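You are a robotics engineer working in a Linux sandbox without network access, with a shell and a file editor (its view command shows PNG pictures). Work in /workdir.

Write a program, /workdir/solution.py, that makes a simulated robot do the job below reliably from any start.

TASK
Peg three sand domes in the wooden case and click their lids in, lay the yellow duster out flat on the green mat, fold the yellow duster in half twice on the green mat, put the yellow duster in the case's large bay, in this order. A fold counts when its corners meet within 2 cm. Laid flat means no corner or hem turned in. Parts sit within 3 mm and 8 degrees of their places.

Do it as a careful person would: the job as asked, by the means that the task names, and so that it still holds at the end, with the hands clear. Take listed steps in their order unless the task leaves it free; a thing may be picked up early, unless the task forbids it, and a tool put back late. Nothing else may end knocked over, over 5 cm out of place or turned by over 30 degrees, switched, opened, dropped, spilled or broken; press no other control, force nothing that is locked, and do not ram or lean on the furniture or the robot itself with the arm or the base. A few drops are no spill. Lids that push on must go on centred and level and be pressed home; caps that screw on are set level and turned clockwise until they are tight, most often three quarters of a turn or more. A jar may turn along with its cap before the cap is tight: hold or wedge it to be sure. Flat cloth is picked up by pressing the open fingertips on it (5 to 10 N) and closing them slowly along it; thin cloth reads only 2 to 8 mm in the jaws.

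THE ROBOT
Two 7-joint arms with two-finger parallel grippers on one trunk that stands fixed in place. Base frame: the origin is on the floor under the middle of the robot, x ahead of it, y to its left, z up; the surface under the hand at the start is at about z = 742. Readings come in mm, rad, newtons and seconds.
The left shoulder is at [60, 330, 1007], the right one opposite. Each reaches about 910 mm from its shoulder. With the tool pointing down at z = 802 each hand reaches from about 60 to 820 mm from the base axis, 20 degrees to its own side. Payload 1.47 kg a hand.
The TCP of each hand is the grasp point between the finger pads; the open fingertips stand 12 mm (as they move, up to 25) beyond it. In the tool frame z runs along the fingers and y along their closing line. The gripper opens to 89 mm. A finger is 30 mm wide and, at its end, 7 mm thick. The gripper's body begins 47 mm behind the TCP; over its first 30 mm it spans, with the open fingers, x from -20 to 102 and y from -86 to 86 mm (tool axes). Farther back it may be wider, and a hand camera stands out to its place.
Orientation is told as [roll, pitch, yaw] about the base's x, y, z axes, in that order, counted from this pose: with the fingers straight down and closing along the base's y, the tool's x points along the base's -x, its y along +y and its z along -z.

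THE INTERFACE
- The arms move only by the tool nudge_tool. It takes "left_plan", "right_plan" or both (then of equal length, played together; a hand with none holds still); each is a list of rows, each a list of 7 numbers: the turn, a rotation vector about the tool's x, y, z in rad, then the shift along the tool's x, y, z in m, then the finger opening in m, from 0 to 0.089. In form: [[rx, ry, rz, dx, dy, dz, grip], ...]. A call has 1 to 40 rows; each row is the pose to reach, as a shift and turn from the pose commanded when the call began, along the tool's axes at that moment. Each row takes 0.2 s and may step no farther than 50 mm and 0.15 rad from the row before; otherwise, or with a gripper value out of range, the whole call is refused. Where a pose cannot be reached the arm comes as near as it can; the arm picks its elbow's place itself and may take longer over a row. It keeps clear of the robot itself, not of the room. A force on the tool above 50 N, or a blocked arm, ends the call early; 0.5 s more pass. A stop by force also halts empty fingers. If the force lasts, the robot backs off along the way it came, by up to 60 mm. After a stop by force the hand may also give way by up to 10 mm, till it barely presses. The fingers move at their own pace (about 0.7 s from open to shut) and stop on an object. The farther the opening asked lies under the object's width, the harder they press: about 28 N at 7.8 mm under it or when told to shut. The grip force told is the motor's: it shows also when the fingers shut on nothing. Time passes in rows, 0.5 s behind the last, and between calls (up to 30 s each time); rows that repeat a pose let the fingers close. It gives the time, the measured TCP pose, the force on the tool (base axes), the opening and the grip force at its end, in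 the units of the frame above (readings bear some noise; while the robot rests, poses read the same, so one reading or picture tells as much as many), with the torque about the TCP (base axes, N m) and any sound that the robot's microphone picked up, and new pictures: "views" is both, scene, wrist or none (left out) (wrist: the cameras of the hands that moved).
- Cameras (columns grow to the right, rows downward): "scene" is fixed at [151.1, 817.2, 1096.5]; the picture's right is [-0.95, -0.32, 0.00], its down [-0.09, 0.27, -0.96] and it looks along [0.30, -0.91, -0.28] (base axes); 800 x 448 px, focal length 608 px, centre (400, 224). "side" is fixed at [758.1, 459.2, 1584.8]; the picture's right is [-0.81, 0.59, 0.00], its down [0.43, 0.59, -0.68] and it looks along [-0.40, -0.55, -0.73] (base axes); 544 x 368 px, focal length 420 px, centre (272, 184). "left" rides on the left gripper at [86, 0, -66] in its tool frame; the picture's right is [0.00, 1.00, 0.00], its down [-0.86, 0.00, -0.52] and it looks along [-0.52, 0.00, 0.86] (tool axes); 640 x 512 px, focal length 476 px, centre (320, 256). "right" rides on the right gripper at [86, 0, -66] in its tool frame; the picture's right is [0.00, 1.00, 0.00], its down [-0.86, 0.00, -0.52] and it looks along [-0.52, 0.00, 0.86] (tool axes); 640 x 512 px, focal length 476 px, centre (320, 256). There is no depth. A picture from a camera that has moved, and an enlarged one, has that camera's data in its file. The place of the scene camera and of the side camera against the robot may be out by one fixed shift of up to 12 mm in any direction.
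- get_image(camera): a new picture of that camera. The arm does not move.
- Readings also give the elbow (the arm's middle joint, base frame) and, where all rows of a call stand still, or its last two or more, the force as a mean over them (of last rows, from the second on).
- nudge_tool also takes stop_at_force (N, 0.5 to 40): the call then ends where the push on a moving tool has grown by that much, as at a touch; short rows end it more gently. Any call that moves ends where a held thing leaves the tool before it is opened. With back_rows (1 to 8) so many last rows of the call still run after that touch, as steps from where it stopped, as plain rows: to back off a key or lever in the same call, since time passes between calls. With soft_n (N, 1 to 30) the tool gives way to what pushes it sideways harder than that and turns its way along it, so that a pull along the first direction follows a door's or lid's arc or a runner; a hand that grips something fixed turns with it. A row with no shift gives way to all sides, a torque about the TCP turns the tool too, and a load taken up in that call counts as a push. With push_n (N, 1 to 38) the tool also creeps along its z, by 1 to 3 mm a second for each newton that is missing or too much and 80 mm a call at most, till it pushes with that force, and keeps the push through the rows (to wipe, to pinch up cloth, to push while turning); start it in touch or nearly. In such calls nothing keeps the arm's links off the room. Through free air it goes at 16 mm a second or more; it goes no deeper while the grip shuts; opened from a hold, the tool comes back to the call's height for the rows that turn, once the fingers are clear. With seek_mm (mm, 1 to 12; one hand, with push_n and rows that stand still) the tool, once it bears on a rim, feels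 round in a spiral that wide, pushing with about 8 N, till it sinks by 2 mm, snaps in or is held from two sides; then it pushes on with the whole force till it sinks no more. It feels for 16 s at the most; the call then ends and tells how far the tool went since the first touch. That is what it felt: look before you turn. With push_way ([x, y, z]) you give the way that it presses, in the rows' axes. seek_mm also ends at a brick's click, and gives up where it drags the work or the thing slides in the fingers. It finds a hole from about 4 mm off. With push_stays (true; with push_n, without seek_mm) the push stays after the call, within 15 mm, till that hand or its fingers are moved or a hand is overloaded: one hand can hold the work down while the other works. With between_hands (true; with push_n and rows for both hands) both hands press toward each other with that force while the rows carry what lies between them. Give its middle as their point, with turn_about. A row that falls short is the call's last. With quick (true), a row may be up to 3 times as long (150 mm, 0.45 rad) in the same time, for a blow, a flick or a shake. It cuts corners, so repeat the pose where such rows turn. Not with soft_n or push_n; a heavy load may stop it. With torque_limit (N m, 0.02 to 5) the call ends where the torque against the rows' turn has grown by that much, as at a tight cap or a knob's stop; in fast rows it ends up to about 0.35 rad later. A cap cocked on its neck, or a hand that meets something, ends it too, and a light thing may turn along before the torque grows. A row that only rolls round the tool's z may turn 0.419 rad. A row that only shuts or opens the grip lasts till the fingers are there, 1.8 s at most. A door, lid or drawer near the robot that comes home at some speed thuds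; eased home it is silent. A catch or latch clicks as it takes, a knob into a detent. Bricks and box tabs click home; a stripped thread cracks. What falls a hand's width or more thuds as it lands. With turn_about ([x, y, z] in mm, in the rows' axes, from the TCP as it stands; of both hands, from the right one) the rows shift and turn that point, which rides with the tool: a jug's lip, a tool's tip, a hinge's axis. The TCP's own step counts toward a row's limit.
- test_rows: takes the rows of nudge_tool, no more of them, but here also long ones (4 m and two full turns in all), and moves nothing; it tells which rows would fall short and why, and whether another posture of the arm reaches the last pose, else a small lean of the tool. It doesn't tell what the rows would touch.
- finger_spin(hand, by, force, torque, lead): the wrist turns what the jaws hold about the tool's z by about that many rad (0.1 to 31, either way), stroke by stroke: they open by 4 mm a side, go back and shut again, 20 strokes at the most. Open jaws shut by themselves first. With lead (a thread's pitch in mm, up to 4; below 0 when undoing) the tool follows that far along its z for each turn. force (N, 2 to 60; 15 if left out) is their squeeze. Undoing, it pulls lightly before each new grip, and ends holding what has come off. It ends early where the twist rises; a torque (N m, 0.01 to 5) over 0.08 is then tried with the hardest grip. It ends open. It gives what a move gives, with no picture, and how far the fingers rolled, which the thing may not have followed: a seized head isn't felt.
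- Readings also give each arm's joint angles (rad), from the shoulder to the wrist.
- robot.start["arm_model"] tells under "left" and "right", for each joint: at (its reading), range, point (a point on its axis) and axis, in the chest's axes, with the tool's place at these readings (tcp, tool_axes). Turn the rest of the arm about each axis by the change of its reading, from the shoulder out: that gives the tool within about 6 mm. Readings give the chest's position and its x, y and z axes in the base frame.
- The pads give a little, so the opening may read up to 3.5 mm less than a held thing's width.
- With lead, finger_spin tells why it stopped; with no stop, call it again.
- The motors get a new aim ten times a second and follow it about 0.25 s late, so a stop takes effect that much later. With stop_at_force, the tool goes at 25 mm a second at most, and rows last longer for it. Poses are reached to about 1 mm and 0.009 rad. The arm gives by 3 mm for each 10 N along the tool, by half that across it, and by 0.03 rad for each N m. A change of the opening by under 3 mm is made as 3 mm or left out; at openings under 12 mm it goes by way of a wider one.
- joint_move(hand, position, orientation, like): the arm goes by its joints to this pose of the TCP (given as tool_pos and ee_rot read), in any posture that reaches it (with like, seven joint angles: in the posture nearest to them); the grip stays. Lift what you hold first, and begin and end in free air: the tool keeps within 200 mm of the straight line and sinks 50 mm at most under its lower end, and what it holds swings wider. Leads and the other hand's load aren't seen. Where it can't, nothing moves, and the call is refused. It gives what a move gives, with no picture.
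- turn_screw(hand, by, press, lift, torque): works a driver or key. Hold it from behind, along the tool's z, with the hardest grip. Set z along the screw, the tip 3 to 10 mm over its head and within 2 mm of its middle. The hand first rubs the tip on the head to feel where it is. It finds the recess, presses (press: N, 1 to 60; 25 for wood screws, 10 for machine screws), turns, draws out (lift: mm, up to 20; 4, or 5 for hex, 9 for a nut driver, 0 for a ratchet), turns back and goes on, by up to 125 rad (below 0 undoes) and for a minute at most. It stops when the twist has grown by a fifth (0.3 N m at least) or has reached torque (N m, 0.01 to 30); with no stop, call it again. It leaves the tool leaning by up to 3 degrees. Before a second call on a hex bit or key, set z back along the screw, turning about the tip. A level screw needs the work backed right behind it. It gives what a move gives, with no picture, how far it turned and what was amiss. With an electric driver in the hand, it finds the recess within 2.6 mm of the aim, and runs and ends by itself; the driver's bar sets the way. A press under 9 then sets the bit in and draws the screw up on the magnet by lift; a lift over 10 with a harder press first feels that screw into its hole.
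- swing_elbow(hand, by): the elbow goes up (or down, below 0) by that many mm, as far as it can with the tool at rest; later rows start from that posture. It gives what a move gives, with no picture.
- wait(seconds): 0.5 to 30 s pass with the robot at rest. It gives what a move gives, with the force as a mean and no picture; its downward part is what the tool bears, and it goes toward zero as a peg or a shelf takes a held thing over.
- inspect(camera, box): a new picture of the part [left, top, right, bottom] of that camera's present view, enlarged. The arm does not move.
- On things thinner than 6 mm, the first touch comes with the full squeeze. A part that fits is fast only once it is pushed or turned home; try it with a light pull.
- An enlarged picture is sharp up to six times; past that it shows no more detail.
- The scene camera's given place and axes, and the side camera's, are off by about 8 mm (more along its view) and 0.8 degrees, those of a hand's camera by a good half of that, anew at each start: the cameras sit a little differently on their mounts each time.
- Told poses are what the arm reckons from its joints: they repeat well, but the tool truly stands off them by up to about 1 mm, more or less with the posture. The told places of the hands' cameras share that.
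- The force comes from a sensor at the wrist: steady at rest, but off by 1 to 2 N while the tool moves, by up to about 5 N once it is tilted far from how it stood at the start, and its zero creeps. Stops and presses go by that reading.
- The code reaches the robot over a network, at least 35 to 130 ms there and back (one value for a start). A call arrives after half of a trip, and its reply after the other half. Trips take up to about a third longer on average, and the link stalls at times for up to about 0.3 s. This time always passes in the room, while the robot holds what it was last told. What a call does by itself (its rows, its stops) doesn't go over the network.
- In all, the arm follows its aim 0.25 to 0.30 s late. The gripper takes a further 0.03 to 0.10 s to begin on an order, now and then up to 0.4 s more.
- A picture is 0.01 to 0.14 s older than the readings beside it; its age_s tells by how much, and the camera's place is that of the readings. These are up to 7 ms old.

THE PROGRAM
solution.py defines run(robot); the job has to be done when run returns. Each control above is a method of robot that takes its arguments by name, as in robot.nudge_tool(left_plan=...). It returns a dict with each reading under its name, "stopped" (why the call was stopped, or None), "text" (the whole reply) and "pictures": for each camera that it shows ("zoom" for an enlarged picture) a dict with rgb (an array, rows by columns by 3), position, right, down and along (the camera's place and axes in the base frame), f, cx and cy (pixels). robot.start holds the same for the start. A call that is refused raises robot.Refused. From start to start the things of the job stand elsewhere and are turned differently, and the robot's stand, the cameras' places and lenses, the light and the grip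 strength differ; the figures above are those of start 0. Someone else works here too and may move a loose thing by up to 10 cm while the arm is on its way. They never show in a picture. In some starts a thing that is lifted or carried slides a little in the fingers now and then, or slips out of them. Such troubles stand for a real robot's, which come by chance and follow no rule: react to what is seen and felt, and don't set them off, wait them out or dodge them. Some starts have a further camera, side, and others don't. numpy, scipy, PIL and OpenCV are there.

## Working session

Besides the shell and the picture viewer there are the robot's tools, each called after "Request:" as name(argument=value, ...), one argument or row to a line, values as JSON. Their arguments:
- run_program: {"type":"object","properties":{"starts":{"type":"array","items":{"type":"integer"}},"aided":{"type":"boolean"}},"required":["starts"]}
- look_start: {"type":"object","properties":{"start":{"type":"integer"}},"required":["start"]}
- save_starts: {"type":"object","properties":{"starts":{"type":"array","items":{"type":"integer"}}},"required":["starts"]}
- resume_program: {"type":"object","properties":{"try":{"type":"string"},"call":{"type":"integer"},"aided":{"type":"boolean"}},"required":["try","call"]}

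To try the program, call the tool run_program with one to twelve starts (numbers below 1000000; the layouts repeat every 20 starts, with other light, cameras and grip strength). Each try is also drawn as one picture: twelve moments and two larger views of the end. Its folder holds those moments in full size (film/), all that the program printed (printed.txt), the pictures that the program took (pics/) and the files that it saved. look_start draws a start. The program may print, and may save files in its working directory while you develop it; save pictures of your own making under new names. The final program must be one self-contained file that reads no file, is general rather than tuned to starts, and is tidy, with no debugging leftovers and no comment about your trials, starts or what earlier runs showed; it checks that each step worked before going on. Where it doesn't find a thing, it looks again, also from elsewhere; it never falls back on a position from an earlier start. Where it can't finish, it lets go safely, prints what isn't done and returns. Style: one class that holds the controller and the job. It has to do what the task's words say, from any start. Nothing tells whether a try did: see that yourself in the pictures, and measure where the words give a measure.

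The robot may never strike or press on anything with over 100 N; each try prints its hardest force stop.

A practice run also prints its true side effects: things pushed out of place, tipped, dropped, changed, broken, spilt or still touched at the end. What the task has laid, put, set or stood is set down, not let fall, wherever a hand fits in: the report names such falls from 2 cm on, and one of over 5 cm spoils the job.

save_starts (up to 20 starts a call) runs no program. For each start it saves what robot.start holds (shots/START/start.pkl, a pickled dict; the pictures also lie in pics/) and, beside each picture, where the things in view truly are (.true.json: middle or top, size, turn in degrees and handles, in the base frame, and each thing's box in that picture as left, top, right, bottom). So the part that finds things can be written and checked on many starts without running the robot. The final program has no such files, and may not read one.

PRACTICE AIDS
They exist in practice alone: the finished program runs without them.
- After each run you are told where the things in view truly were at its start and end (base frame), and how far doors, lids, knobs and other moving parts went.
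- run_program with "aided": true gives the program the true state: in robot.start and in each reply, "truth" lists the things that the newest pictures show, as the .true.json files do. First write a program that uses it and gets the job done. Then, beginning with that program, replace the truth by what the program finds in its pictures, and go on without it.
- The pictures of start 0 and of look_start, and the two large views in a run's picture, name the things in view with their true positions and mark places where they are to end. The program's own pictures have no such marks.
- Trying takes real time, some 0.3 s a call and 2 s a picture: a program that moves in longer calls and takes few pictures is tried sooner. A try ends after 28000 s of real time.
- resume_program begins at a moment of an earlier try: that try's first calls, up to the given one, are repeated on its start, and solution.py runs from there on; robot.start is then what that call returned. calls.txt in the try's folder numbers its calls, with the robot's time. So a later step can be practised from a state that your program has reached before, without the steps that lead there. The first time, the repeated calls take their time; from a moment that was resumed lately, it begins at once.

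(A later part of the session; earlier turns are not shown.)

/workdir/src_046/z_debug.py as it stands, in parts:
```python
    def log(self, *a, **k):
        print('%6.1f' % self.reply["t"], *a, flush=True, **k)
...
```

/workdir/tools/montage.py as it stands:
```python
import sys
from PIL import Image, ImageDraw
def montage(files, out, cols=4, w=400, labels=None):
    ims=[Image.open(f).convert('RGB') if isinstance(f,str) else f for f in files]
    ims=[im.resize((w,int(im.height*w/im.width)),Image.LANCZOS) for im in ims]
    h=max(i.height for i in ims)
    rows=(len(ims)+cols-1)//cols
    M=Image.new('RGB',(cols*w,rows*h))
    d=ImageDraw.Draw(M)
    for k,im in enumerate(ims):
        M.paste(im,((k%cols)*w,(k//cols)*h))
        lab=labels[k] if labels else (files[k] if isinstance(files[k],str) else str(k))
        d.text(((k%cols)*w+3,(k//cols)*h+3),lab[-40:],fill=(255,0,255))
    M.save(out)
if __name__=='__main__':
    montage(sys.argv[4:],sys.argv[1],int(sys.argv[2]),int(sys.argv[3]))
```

View /workdir/tmp/a.png

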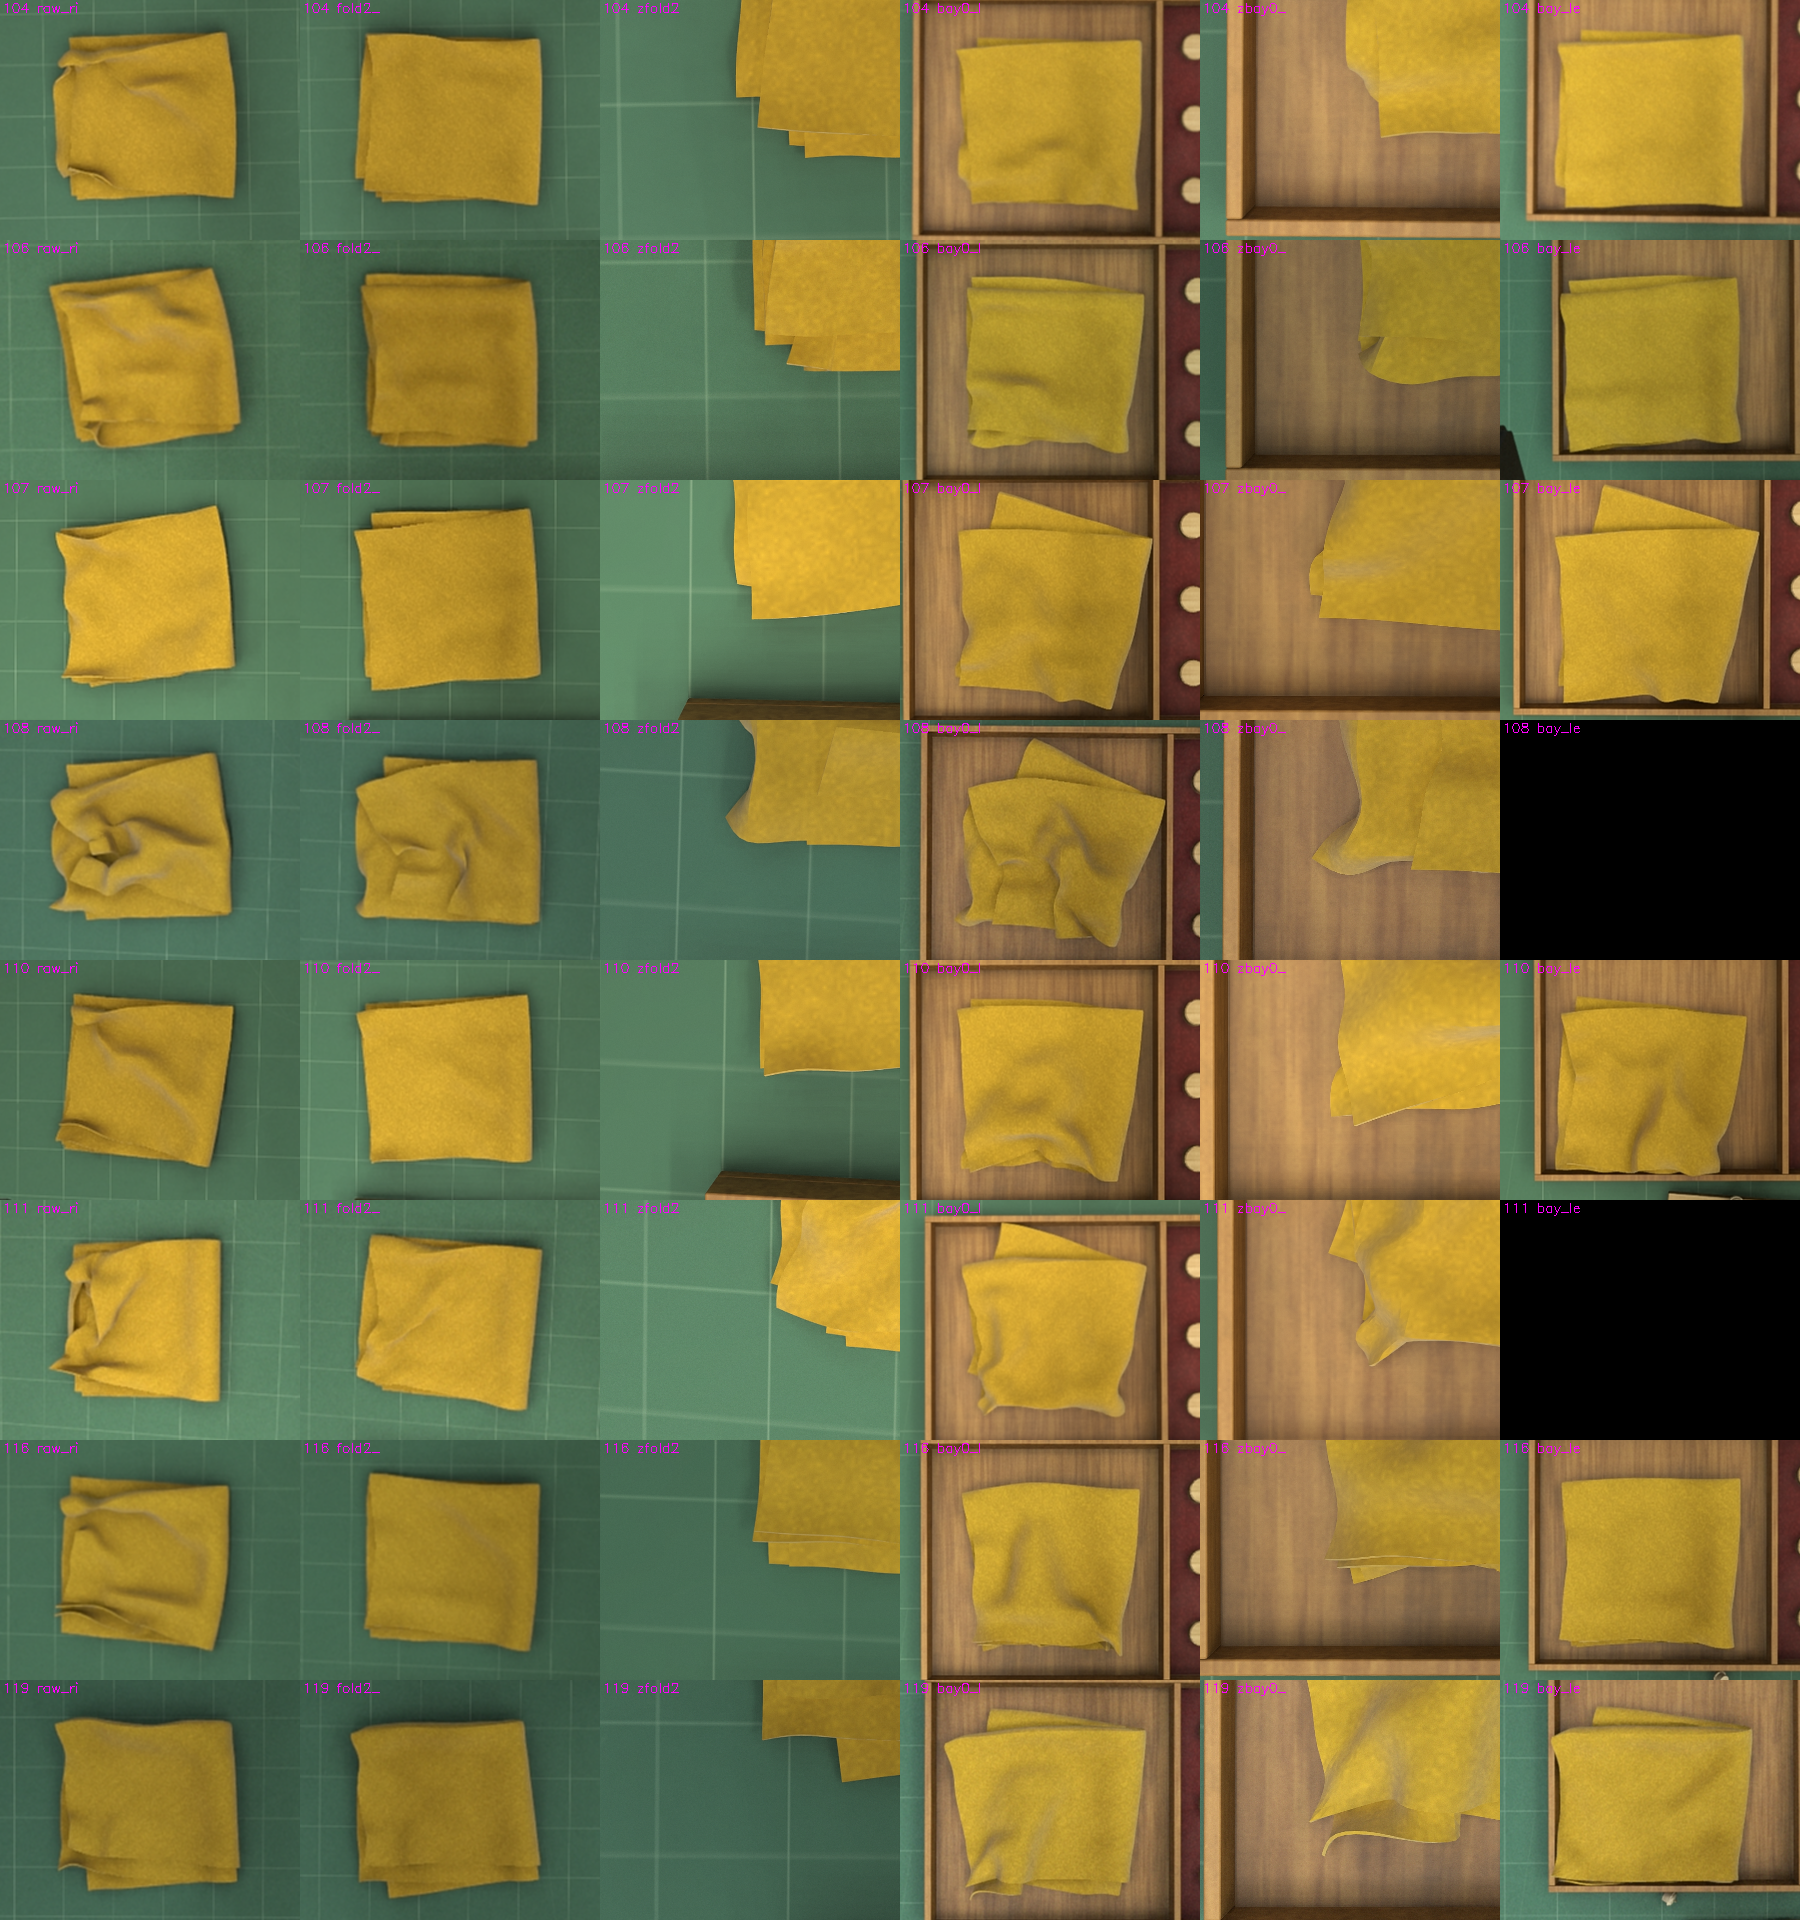

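```bash
cd /workdir; python3 - <<'E'
import glob,re,numpy as np
for f in sorted(glob.glob('runs/046*/log.txt')):
    prev=None; out=[]
    for l in open(f):
        m=re.search(r"cant': ([\d.]+)",l)
        if m: out.append('[c%s]'%m[1])
        m=re.search(r'TRUE (\w+) (\[\[.*?\]\])',l)
        if m:
            c=np.array(eval(m[2]))[:,:2]
            if m[1]=='ironed': out.append(str(np.round((c-prev).mean(0)).astype(int).tolist()))
            prev=c
        if 'FOLDED fold1' in l: out.append('F1 r'+l.split()[-1])
    print(f[-11:-8],' '.join(out))
E
cat tools/crease.py | head -20; python3 tools/montage.py tmp/a.png 4 440 runs/046_start10[678]/*_fold1_right.png runs/046_start119/*_fold1_right.png runs/046_start116/*_fold1_right.png runs/046_start101/*corner_left.png
```

```text
100 [c0.0] [25, 6] [-36, 14] F1 r0 [c0.025] [2, 1] [1, 2] F1 r0
101 [c0.025] [c0.0]
104 [c0.0] [15, 5] [-40, 18] F1 r0 [14, 11] [15, -18] [17, 20] [c0.025]
106 [c0.025] [0, 1] [-28, 7] F1 r193 F1 r0 [10, 18] [2, -3] [31, 35] [c0.0]
107 [c0.025] [1, 1] [0, 1] F1 r82 F1 r58 F1 r0 [13, 16] [0, 2] [5, 15] [c0.0]
108 [c0.025] [0, 0] [0, 1] F1 r192 F1 r0 [2, -2] [-1, 1] [c0.0]
110 [c0.025] [c0.0] [16, 6] [-15, 6] F1 r0 [16, 26] [5, -6] [29, 30] [c0.025] [2, 2] [-8, 2] F1 r0
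111 [c0.025] [1, 1] [-1, 2] F1 r0 [6, 4] [12, -16] [c0.0]
112 [c0.0]
115 [c0.025]
116 [c0.025] [0, 0] [-6, 2] F1 r0 [6, 8] [8, -7] [18, 12] [c0.0] [18, 6] [-58, 25] F1 r0
119 [c0.0] [21, 9] [-32, 12] F1 r0 [24, 15] [8, -26] [26, 29]
import sys,glob,json; sys.path[:0]=['/workdir','/workdir/tools']
from seq import *
import solution as S, cv2
J=S.Job.__new__(S.Job)
def load(f):
    j=json.load(open(f[:-3]+'json')); p={k:(np.array(v) if isinstance(v,list) and k!='truth' else v) for k,v in j.items()}; p['rgb']=np.array(Image.open(f).convert('RGB')); return p
ims=[];labs=[]
for pat in sys.argv[1:]:
  for f in sorted(glob.glob(pat)):
    p=load(f); d=[t for t in p['truth'] if t['name']=='yellow duster'][0]; c=np.array(d['own_corners']); D=np.linalg.norm(c[:,None]-c,axis=-1)
    g=np.sort(D,1)[:,1].max() if 'fold1' in f else D.max()
    m=J.duster_mask(p); mm=np.linalg.norm(p['position']-c.mean(0))/p['f']
    depth=cv2.distanceTransform(m,cv2.DIST_L2,5)*mm
    L=np.log(p['rgb'][...,:2].astype(np.float32).mean(2)+3)
    sm=cv2.GaussianBlur(L,(0,0),1.6/mm)
    s=np.hypot(cv2.Sobel(sm,-1,1,0),cv2.Sobel(sm,-1,0,1))/8/mm*1000
    sc=[round(float(np.sort(s[depth>k])[-15])) for k in (8,12,16,20)]
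    print(f.split('runs/')[1],'gap %.0f'%g,sc,'med %.1f'%np.median(s[depth>16]))
    y,x=np.nonzero(m); cy,cx=int(y.mean()),int(x.mean())
    v=(np.clip(s*8*(depth>4),0,255)).astype(np.uint8)
```

View /workdir/tmp/a.png

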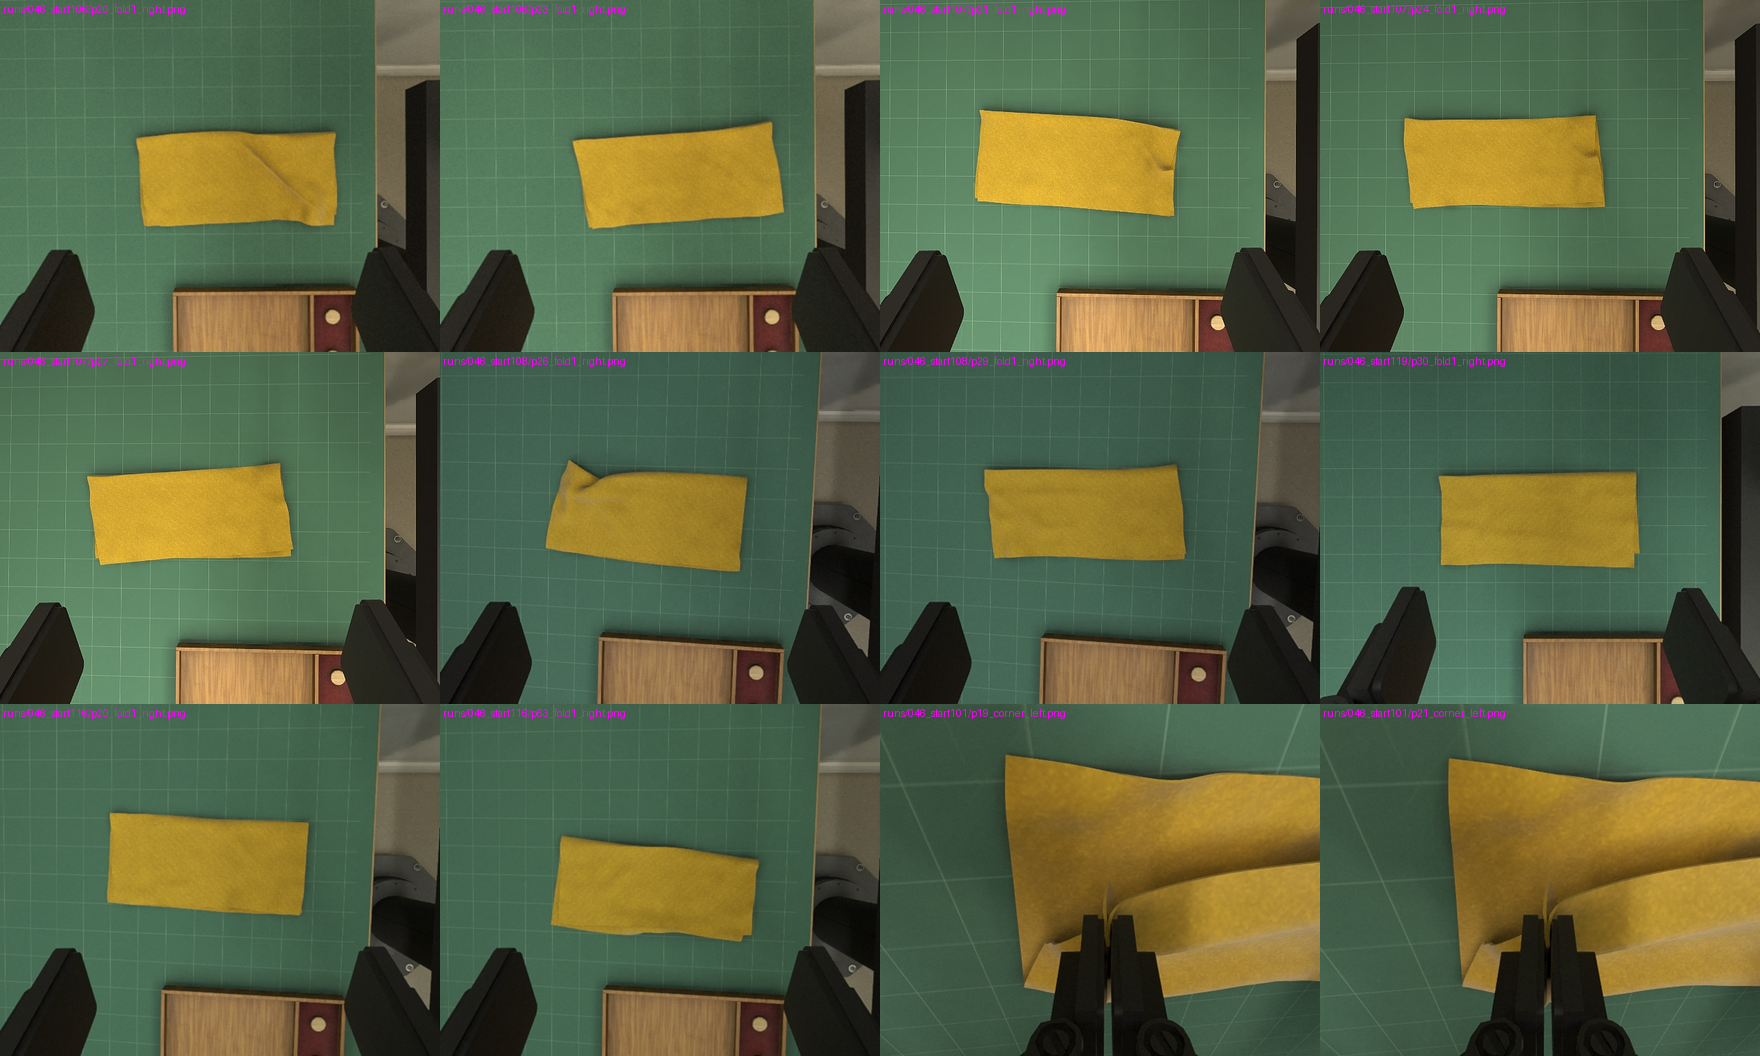

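```bash
cd /workdir; ls src tools; wc -l src/*.py; cat src/e_fold.py
```

```text
src:
a_head.py
a_solid.py
b_job.py
b_motion.py
c_fit.py
c_vision.py
d_0survey.py
d_1parts.py
e_cloth.py
e_fold.py
x_cloth.py
x_flip.py
x_fold.py
x_full.py
x_grip.py
x_parts.py
x_pinch.py
x_run.py
x_scoop.py
x_stroke.py
x_survey.py
x_touch.py
y_state.py
z_debug.py

tools:
build.sh
cal.py
coarse.py
corner.py
crease.py
dims.py
dims2.py
e3.py
ed.py
f1.py
f1b.py
fits.py
foldgeo.py
grasps.py
grid.py
kin.py
mock.py
mock2.py
mockflat.py
mockflip.py
mockfold.py
mockstroke.py
montage.py
pics.py
pinches.py
pr.sh
prof.py
seq.py
spots.py
state.py
sum.py
tr.py
util.py
   149 src/a_head.py
    26 src/a_solid.py
     3 src/b_job.py
   290 src/b_motion.py
   116 src/c_fit.py
   143 src/c_vision.py
   192 src/d_0survey.py
   331 src/d_1parts.py
   520 src/e_cloth.py
   341 src/e_fold.py
    22 src/x_cloth.py
    88 src/x_flip.py
    26 src/x_fold.py
    16 src/x_full.py
    52 src/x_grip.py
    18 src/x_parts.py
    47 src/x_pinch.py
    13 src/x_run.py
     8 src/x_scoop.py
     7 src/x_stroke.py
    42 src/x_survey.py
    31 src/x_touch.py
     2 src/y_state.py
    88 src/z_debug.py
  2571 total

    # ------------------------------------------------------------------ the duster: folding and stowing

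    @staticmethod
    def corner_of(outline, guess, onward, outward, within=(55, 55)):
        """The corner of an outline near guess that points these two ways; None if it has none there."""
        points = (outline - guess) @ np.stack([onward, outward], 1)
        points = points[(abs(points) < within).all(1)]
        if len(points) < 15:
            return None
        back = points[points.sum(1).argmax()] - points
        edges = [points[(back[:, 1 - k] > 10) & (back[:, 1 - k] < 38) & (back[:, k] < 9), k] for k in (0, 1)]
        return guess + np.percentile(edges[0], 80) * onward + np.percentile(edges[1], 80) * outward if min(map(len, edges)) > 3 else None

    def outline_seen(self, hand, name=None):
        """Where a hand's camera sees the duster border on the mat, taking it to lie flat."""
        pic = self.picture(hand, name)
        mask = self.duster_mask(pic)
        if mask is None:
            return np.zeros((0, 2))
        red, _, _ = self.tints(pic)
        beside_mat = cv2.dilate(((red < 0.15) & (mask == 0)).astype(np.uint8), np.ones((9, 9), np.uint8))
        pixels = np.concatenate(cv2.findContours(mask, cv2.RETR_EXTERNAL, cv2.CHAIN_APPROX_NONE)[0])[:, 0]
        pixels = pixels[(pixels > 1).all(1) & (pixels < np.array(mask.shape[::-1]) - 2).all(1) & (beside_mat[pixels[:, 1], pixels[:, 0]] > 0)]
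        return on_plane(pic, pixels, TABLE + 2)[:, :2]

    def hem_of(self, square, way, leftward=(-1, 1)):
        """The side of the duster that faces this way, with each hand's corner of it."""
        k = int(np.argmax((square.corners + np.roll(square.corners, -1, 0)) @ way))
        ends = np.roll(square.corners, -k, 0)[:2]
        inward = perp(unit(ends[1] - ends[0]))
        hem = SimpleNamespace(inward=inward, across=perp(inward) * np.sign(perp(inward) @ leftward),
                              length=square.sides[1 - k % 2::2].mean(), corners={})
        for h, end in zip(HANDS, sorted(ends, key=lambda end: -end @ hem.across)):
            corner = self.corner_of(square.line, end, -inward, SIGN[h] * hem.across)
            hem.corners[h] = end if corner is None else corner
        hem.breadth = norm(hem.corners['left'] - hem.corners['right'])
        return hem

    def pose_at(self, hand, point, attitude, opening=0):
        """The pose, or array of poses, with the holding end of the fingertips at point, and no part of them lower."""
        axes, end = axes_of(attitude), self.end[hand]
        rise = PAD / 2 * (abs(axes[..., 2, :1]) + end * axes[..., 2, :1]) + (opening / 2 + 7) * abs(axes[..., 2, 1:2])
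        return SimpleNamespace(place=point - axes @ [end * PAD / 2, 0, tip_length(opening)] + UP * rise, attitude=attitude)

    def facing(self, hand, place, way, bias=0.0):
        """The yaw that turns the fingertips' holding ends this way, or the nearest that the wrist allows."""
        easy = self.easy_yaw(hand, place)
        return easy + np.clip(bias + wrap(bearing(-self.end[hand] * way) - easy - bias), -2.75, 2.75)

    def astride(self, hand, corner, into, depth, opening, bias):
        """The most upright pose with a fingertip on either side of a corner, their holding ends lowest."""
        yaw = self.facing(hand, corner, into, bias)
        attitudes = np.c_[np.full(13, yaw), np.outer(np.linspace(0.08, 0.68, 13), self.end[hand] * heading(yaw))]
        places = self.pose_at(hand, at(corner + into * depth, TABLE), attitudes, opening).place
        lack = self.misfit(hand, places, attitudes)
        k = np.argmin(lack + np.arange(13))
        self.log('astride', hand, np.round(attitudes[k], 2), round(lack[k]))  #dbg
        if lack[k] > 12:
            raise Trouble('a corner is out of reach')
        return SimpleNamespace(place=places[k], attitude=attitudes[k])

    def leanings(self, hand, points, yaw, lean, level=False):
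        """The attitudes nearest to a lean in which a hand passes through points, their costs, and the arm at
        each point. Level, both fingertips stay at one height."""
        leans = np.outer(np.arange(-16, 17) * 0.05, heading(yaw)) if level else LEANS[::2]
        attitudes = np.c_[np.full(len(leans), yaw), leans]
        poses = self.pose_at(hand, np.tile(points, (len(attitudes), 1)), np.repeat(attitudes, len(points), 0))
        lack = self.misfit(hand, poses.place, poses.attitude).reshape(len(attitudes), -1).max(1)
        cost = ((leans - lean) ** 2).sum(1) + lack / 15 + 3 * (lack > 15)
        best = np.argsort(cost)[:150]
        return attitudes[best], cost[best], [self.arm(hand, poses.place[best * len(points) + k], attitudes[best]).balls for k in range(len(points))]

    def stance(self, points, yaws, lean=0.0, level=False):
        """The poses in which both hands pass through their points, leaning apart as nearly so much as they can,
        clear of each other and the room."""
        across = unit((points['left'][-1] - points['right'][-1])[:2])
        (left, left_cost, left_arms), (right, right_cost, right_arms) = (
            self.leanings(h, points[h], yaws[h], -SIGN[h] * across * lean, level) for h in HANDS)
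        gap = np.min(list(map(self.gaps_between, left_arms, right_arms)), 0)
        cost = left_cost[:, None] + right_cost + np.maximum(18 - gap, 0) / 20 + 3 * (gap < 0)
        i, k = np.unravel_index(cost.argmin(), cost.shape)
        self.log('stance cost %.2f gap %.0f' % (cost[i, k], gap[i, k]), np.round([left[i], right[k]], 2).tolist())  #dbg
        if cost[i, k] > 3:
            raise Trouble('the duster is out of reach')
        return {h: [self.pose_at(h, point, attitude) for point in points[h]] for h, attitude in zip(HANDS, (left[i], right[k]))}

    @staticmethod
    def abreast(corners, inward, inset, stations):
        """Both hands' points, inset from two corners, at stations given as (how far inward, how high)."""
        across = unit(corners['left'] - corners['right'])
        return {h: np.array([at(corners[h] - SIGN[h] * across * inset + inward * u, z) for u, z in stations]) for h in HANDS}

    def carry_cloth(self, ways, **options):
        self.play({h: [(pose.place, pose.attitude, None) for pose in way] for h, way in ways.items()}, **options)
        if not all(self.holds(h) for h in ways):
            raise Trouble('the duster slipped')

    def first_fold(self, square):
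        """Hangs the duster by its left hem, lays its lower half out to the right and brings that hem back over it,
        aiming at the corners that the hands see there."""
        hem, held, inset, self.end = self.hem_of(square, np.array([0, 1.0])), 16, 50, dict.fromkeys(HANDS, 0)
        spots = {h: self.spot(hem.corners[h] + hem.inward * held - SIGN[h] * hem.across * 30, bearing(hem.inward),
                              -SIGN[h] * hem.across, neat=True) for h in HANDS}
        inward, across = np.array([0, -1.0]), np.array([-1.0, 0])
        origin = np.array([self.near_x + 35, self.left_y - 45])
        start = {'left': origin, 'right': origin - across * hem.breadth}
        half, hang = hem.length / 2, TABLE + hem.length - 60

        def stance(corners, inward, stations, level=False, inset=inset):
            yaws = {h: self.easy_yaw(h, corners[h]) + wrap(bearing(inward) - self.easy_yaw(h, corners[h])) for h in HANDS}
            return self.stance(self.abreast(corners, inward, inset, stations), yaws, level=level)

        taking = stance(hem.corners, hem.inward, [(held, TABLE)], True, 30)
        legs = [stance(start, inward, stations) for stations in (
            [(-10, hang - 120), (-75, hang + 12)], [(-75, hang + 2), (20, hang - 16), (80, hang - 32)],
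            [(145, hang - 75), (half + 30, TABLE + half - 50), (half - 30, TABLE + 0.58 * half)], [(held + 60, TABLE + 48)])]
        if self.mode['film']: self.true_corners('before')  #dbg
        self.pinch(spots, {h: [self.pose_at(h, at(spots[h].xy, TABLE), taking[h][0].attitude, spots[h].opening)]
                           + [leg[h][-1] for leg in legs] for h in HANDS}, tries=1)
        for _ in range(2):
            for leg, hold in zip(legs, (3, 0, 0, 1)):
                self.carry_cloth(leg, step=30, hold=hold)
            outlines = {h: self.outline_seen(h, 'corner') for h in HANDS}
            goal = {h: self.corner_of(outlines[h], start[h] + inward * 30, -inward, SIGN[h] * across, (90, 45)) for h in HANDS}
            self.log('corners', np.round(origin), round(hem.breadth), goal)  #dbg
            self.true_corners('look')  #dbg
            if all(corner is not None for corner in goal.values()):
                line = goal['left'] - goal['right']
                if abs(norm(line) - hem.breadth) < 14 and abs(line @ inward) < 25 and (goal['left'] - origin) @ inward < 85:
                    break
            self.log('RELAY')  #dbg
        else:
            raise Trouble('the lower corners do not lie out')
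        inward, inset = perp(unit(line)), inset + (norm(line) - hem.breadth) / 2
        self.carry_cloth(stance(goal, inward, [(held + 4, TABLE + 28), (held, TABLE + 23)], True, inset), step=14, hold=1)
        self.say('end', HANDS)  #dbg
        self.true_corners('end')  #dbg
        self.release(spots)
        self.true_corners('released'); self.gaps('released')  #dbg
        self.travel({'left': self.rest_pose('left')}, 860)
        for h in HANDS[::-1]:
            self.iron('right', goal[h], SIGN[h] * unit(line) - 0.35 * inward, 70)

    def smooth_first_fold(self, size):
        """Strokes out what rucks the first fold has left; gives the outline."""
        for attempt in range(4):
            square = self.folded(self.find_duster('fold1'), size, 'fold1')
            if not len(square.rucks):
                return square
            if attempt < 3:
                hem = self.hem_of(square, np.array([0, 1.0]))
                back = np.percentile((square.rucks - hem.corners['left']) @ hem.inward, (60, 25, 50)[attempt])
                ways = self.plan_strokes(np.array([hem.corners[h] + hem.inward * np.clip(back, 18, 110) for h in HANDS]), 80, 72, -8)
                if ways:
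                    self.stroke(ways, True)
        raise Trouble('the first fold stays rucked')

    def take_corners(self, hem, legs, turn=0.0):
        """Squeezes all layers of a hem's corners up between the fingers, one hand after the other, standing so that
        they can follow these legs and turn outward by so much."""
        self.travel({'right': self.rest_pose('right')}, 860)
        for h in HANDS:
            corner, into = hem.corners[h], unit(hem.inward - SIGN[h] * hem.across)
            for depth, opening in ((self.mode['deep'], 2 * self.mode['deep'] + 26), (31, 88), (35, 88)):
                pose = self.astride(h, corner, into, depth, opening, -SIGN[h] * turn / 2)
                if h == 'right':
                    self.make_way(pose)
                self.hover({h: opening}, {h: [pose] + [leg[h][-1] for leg in legs]}, 35)
                seen = self.corner_of(self.outline_seen(h, 'astride'), corner, -hem.inward, SIGN[h] * hem.across, (40, 40))
                self.log('corner', h, depth, opening, np.round(corner), None if seen is None else np.round(seen))  #dbg
                if seen is not None:
                    pose.place, corner = pose.place + at(seen - corner, 0), seen
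                self.gather({h: pose}, {h: opening}, {h: at(into, 0) * 0.35}, 8)
                self.true_corners('pinched'); self.zoom(h, self.fingertip(h), 50, 'pinched')  #dbg
                if self.read(h, 'width') > 1.6:
                    break
                self.log('MISS astride', h, self.read(h, 'width'))  #dbg
            else:
                raise Trouble('a corner was missed')

    def make_way(self, pose):
        """Gives the hem some slack, and leans the left hand away until the right one has room at this pose."""
        away = unit((self.fingertip('left') - pose.place)[:2])
        point = self.fingertip('left') + axes_of(self.attitude['left'])[:, 0] * self.end['left'] * PAD / 2 - at(away * 10, 8)
        attitudes, costs, (arms,) = self.leanings('left', point[None], self.attitude['left'][0], -away * 0.3)
        gaps = self.gaps_between(arms, self.arm('right', pose.place[None], pose.attitude[None]).balls)[:, 0]
        k = np.argmin(costs + np.maximum(30 - gaps, 0) / 30)
        self.log('way', np.round(attitudes[k], 2), round(gaps[k]))  #dbg
        self.carry_cloth({'left': [self.pose_at('left', point, attitudes[k])]})

    def set_free(self, hem, stroke):
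        """Opens the hands, draws them outward over the corners by stroke, and lifts them."""
        self.say('end', HANDS)  #dbg
        self.true_corners('end')  #dbg
        if self.mode['film']: [self.zoom(h, self.fingertip(h), 60, 'end') for h in HANDS]  #dbg
        self.play({h: [(self.place[h] + UP * 13 * abs(axes_of(self.attitude[h])[2, 1]), None, 26)] for h in HANDS}, hold=3)
        if self.mode['film']: self.true_corners('open')  #dbg
        ways = {h: [self.place[h] + at((SIGN[h] * hem.across - 0.25 * hem.inward) * stroke, z) for z in (0, 45)] for h in HANDS}
        for k, step in enumerate((12, 25)):
            self.play({h: [(*self.free_pose(h, ways[h][k], self.attitude[h]), None)] for h in HANDS}, step=step)
        self.true_corners('freed'); self.gaps('freed')  #dbg

    def second_fold(self, square):
        """Lifts the near end over onto the far one, aiming at the corners that the hands see there. The hands lean
        apart and turn outward by half a turn, so that the corners point onward again."""
        hem, far = (self.hem_of(square, np.array([way, 0.0])) for way in (-1, 1))
        held, slack, self.end = 25, 0.0, {'left': -1, 'right': 1}
        half, arm = hem.length / 2, hem.length / 2 - held
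        route = [(-half - 0.8 * arm, 0.45 * arm, 36, 0.2, 0.45), (-half - 0.35 * arm, 0.8 * arm, 38, 0.45, 0.7),
                 (-half + 0.15 * arm, 0.85 * arm, 41, 0.7, 0.9), (-half + 0.6 * arm, 0.62 * arm, 41, 1, 0.9),
                 (-held - 8, 42, 41, 1, 0.9), (-held, 16, 41, 1, 0.9)]

        def stance(u, height, inset, turned, lean):
            points = self.abreast(far.corners, hem.inward, inset + slack, [(u, TABLE + height)])
            yaws = {h: self.facing(h, points[h][0], heading(bearing(hem.inward) + SIGN[h] * np.pi * (turned - 0.25)),
                                   SIGN[h] * np.pi * (turned - 0.5)) for h in HANDS}
            return self.stance(points, yaws, lean)

        self.take_corners(hem, [stance(*station) for station in route], np.pi)
        for k, station in enumerate(route):
            if k == 4:
                outline = self.outline_seen('left', 'corner')
                for h in HANDS:
                    seen = self.corner_of(outline, far.corners[h], -far.inward, SIGN[h] * far.across, (40, 35))
                    self.log('far', h, np.round(far.corners[h]), seen)  #dbg
                    far.corners[h] = far.corners[h] if seen is None else seen
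            self.carry_cloth(stance(*station), step=25 if k < 4 else 14, hold=1)
            pull = (self.read('right', 'wrist_force') - self.read('left', 'wrist_force'))[:2] @ hem.across / 2
            self.log('pull', round(pull, 1), round(slack, 1), [float(self.read(h, 'width')) for h in HANDS])  #dbg
            slack += 0.6 * max(pull - 2.5, 0)
        self.set_free(far, 45)

    def press_on(self, hand, points, yaws, opening, cant=0.0):
        """Presses a hand's fingertips on the folded duster at the first point; gives its poses at all."""
        self.end = {hand: 0}
        way = [self.pose_at(hand, point, self.leanings(hand, point[None], yaw, 0.0, True)[0][0] + cant, opening)
               for point, yaw in zip(points, yaws)]
        self.hover({hand: opening}, {hand: way}, 50)
        self.play({hand: [(way[0].place + UP * 12, way[0].attitude, None)]}, step=20)
        self.press([hand], 4)
        self.say('press', [hand])  #dbg
        return way

    def slide(self, square):
        """Slides the folded duster to the side of the large bay."""
        inward, goal = self.hem_of(square, np.array([-1.0, 0])).inward, placed([BAY_OFFSET, -CASE_HALF[1] - 138], self.case)
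        far = self.shoulder['left'][0] + np.sqrt(max(675 ** 2 - (self.shoulder['left'][1] - goal[1] - SIDE / 4) ** 2, 0))
        goal[0] = max(min(goal[0], far - SIDE / 4), self.near_x + 65)
        turn, easy = wrap(self.case[2] - bearing(inward)), self.easy_yaw('right', goal)
        yaw = easy + wrap(bearing(inward) - easy, np.pi / 2)
        start, end = self.press_on('right', [at(xy, TABLE) for xy in (square.centre, goal)], (yaw, yaw + turn), 80)
        self.play({'right': [(self.place['right'] + end.place - start.place, end.attitude, None)]}, step=11, hold=1, push_n=4)
        self.say('slid', ['right'])  #dbg
        self.lift(['right'], 50)

    def iron(self, hand, corner, out, length=62):
        """Flattens a corner that has been pinched: of two fingertips on the duster, the inner one holds it down while
        the outer one strokes out to the corner."""
        out, easy, floor = unit(out), self.easy_yaw(hand, corner), min(self.ground(corner - unit(out) * 60, 0), CASE_FLOOR)
        self.press_on(hand, [at(corner - out * (length + 14), floor)], [easy + wrap(bearing(perp(out)) - easy, np.pi)], 12,
                      np.r_[0, out * (self.mode['cant'] if floor == TABLE else 0.025)])
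        self.work_fingers({hand: 12 + length}, {hand: at(out, 0) * length / 2}, 4)
        self.say('ironed', [hand])  #dbg
        self.lift([hand], 45)
        self.true_corners('ironed'); self.gaps('ironed'); self.zoom(hand, at(corner, TABLE), 55, 'ironed')  #dbg

    def iron_corners(self, square, hand, sides):
        """Irons these corners of the twice folded duster's far side."""
        hem = self.hem_of(square, np.array([1.0, 0]))
        for side in sides:
            self.iron(hand, hem.corners[side], SIGN[side] * hem.across - hem.inward)

    def stow(self, square):
        """Takes the folded duster by both ends of its open side and draws it over the rim into the large bay."""
        ahead = heading(self.case[2])
        hem, held, inset = self.hem_of(square, perp(ahead), ahead), 30, 43
        self.end = dict.fromkeys(HANDS, -1)
        bay = SimpleNamespace(inward=-perp(ahead), across=ahead, corners={
            h: placed([BAY_OFFSET + SIGN[h] * hem.breadth / 2, hem.length / 2 + 2], self.case) for h in HANDS})

        def stance(side, stations):
            points = self.abreast(side.corners, side.inward, inset, stations)
            return self.stance(points, {h: self.facing(h, points[h][-1], side.inward - SIGN[h] * side.across) for h in HANDS}, 0.2)

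        height = TABLE + self.mode['height']
        legs = [stance(hem, [(held - 6, TABLE + 45)]), stance(bay, [(hem.length + 45, height)]), stance(bay, [(held + 55, height)]),
                stance(bay, [(held + 12, CASE_FLOOR + 36), (held, CASE_FLOOR + 18)])]
        self.true_corners('before')  #dbg
        self.take_corners(hem, legs)
        for leg in legs:
            self.carry_cloth(leg, step=14)
            self.say('leg', HANDS); self.true_corners('leg'); self.gaps('leg'); self.peek((self.fingertip('right') + self.fingertip('left')) / 2 - [0, 40, 20], 130, 'leg')  #dbg
        self.set_free(bay, 8)

    def folded(self, shape, size, name):
        """The outline of the folded duster, if it has this size (along x, along y); layers that do not meet would
        make it larger."""
        square = shape and self.square_of(shape)
        if square is None:
            raise Trouble('the duster is not folded square')
        along_x = int(abs(unit(square.corners[1] - square.corners[0])[0]) < 0.7)
        over = np.array([square.sides[along_x::2], square.sides[1 - along_x::2]]) - np.array(size)[:, None]
        self.log('FOLDED', name, np.round(size), 'over', np.round(over).tolist(), 'wavy', round(square.wavy), 'blunt', np.round(square.blunt).tolist(), 'skew', round(square.skew), 'rucks', len(square.rucks)); self.gaps(name)  #dbg
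        if name in ('fold1', 'fold2', 'bay', 'bay0'): [self.zoom(HANDS[name[:3] != 'bay'], at(c, TABLE), 45, 'z' + name) for c in square.corners if norm(np.array(self.thing('yellow duster')['own_corners'])[:, :2] - c).min() < 40]  #dbg
        if over.max() > 35 or over.min() < -35 or square.wavy > 35:
            raise Trouble("the duster's corners do not meet")
        return square

    def duster_in_bay(self, size, name='bay'):
        middle = placed([BAY_OFFSET, 0], self.case)
        self.travel({'left': (*self.view_pose('left', at(middle, TABLE), 400, -1.5 * np.pi), 89), 'right': self.rest_pose('right')}, 860)
        pic = self.picture('left', name)
        self.case = self.refine_box(pic, CASE_HALF, CASE_TOP, self.case)
        square = self.folded(self.duster_shape(pic, CASE_FLOOR + 6), size, name)
        self.log('in bay', np.round(abs(local(square.line, self.case) - [BAY_OFFSET, 0]).max(0)))  #dbg
        if abs(local(square.line, self.case) - [BAY_OFFSET, 0]).max() > BAY_HALF + 3:
            raise Trouble('the duster hangs over the rim of the bay')
        return square

    def put_duster_away(self):
        """Lays the duster flat, folds it twice and stows it; where a step goes wrong, it begins anew."""
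        for _ in range(self.mode['attempts']):
            try:
                square = self.flatten(self.hints)
                self.hints = [(unit([way, 1]), 0.7) for way in (-0.8, 0.8)]
                self.log('FLAT')  #dbg
                size = DUSTER[::1 if self.hem_of(square, np.array([0, 1.0])).breadth < SIDE else -1]
                self.first_fold(square)
                self.second_fold(self.smooth_first_fold(size / [1, 2]))
                self.look_over()
                self.slide(self.folded(self.find_duster('raw'), size / 2, 'raw'))
                self.iron_corners(self.folded(self.find_duster('slid'), size / 2, 'slid'), 'right', HANDS)
                self.stow(self.folded(self.find_duster('fold2'), size / 2, 'fold2'))
                self.iron_corners(self.duster_in_bay(size / 2, 'bay0'), 'left', ['left'])
                self.duster_in_bay(size / 2)
                return True
            except Trouble as trouble:
                self.log('TROUBLE!', trouble)  #dbg
                self.let_go()
        return False
```

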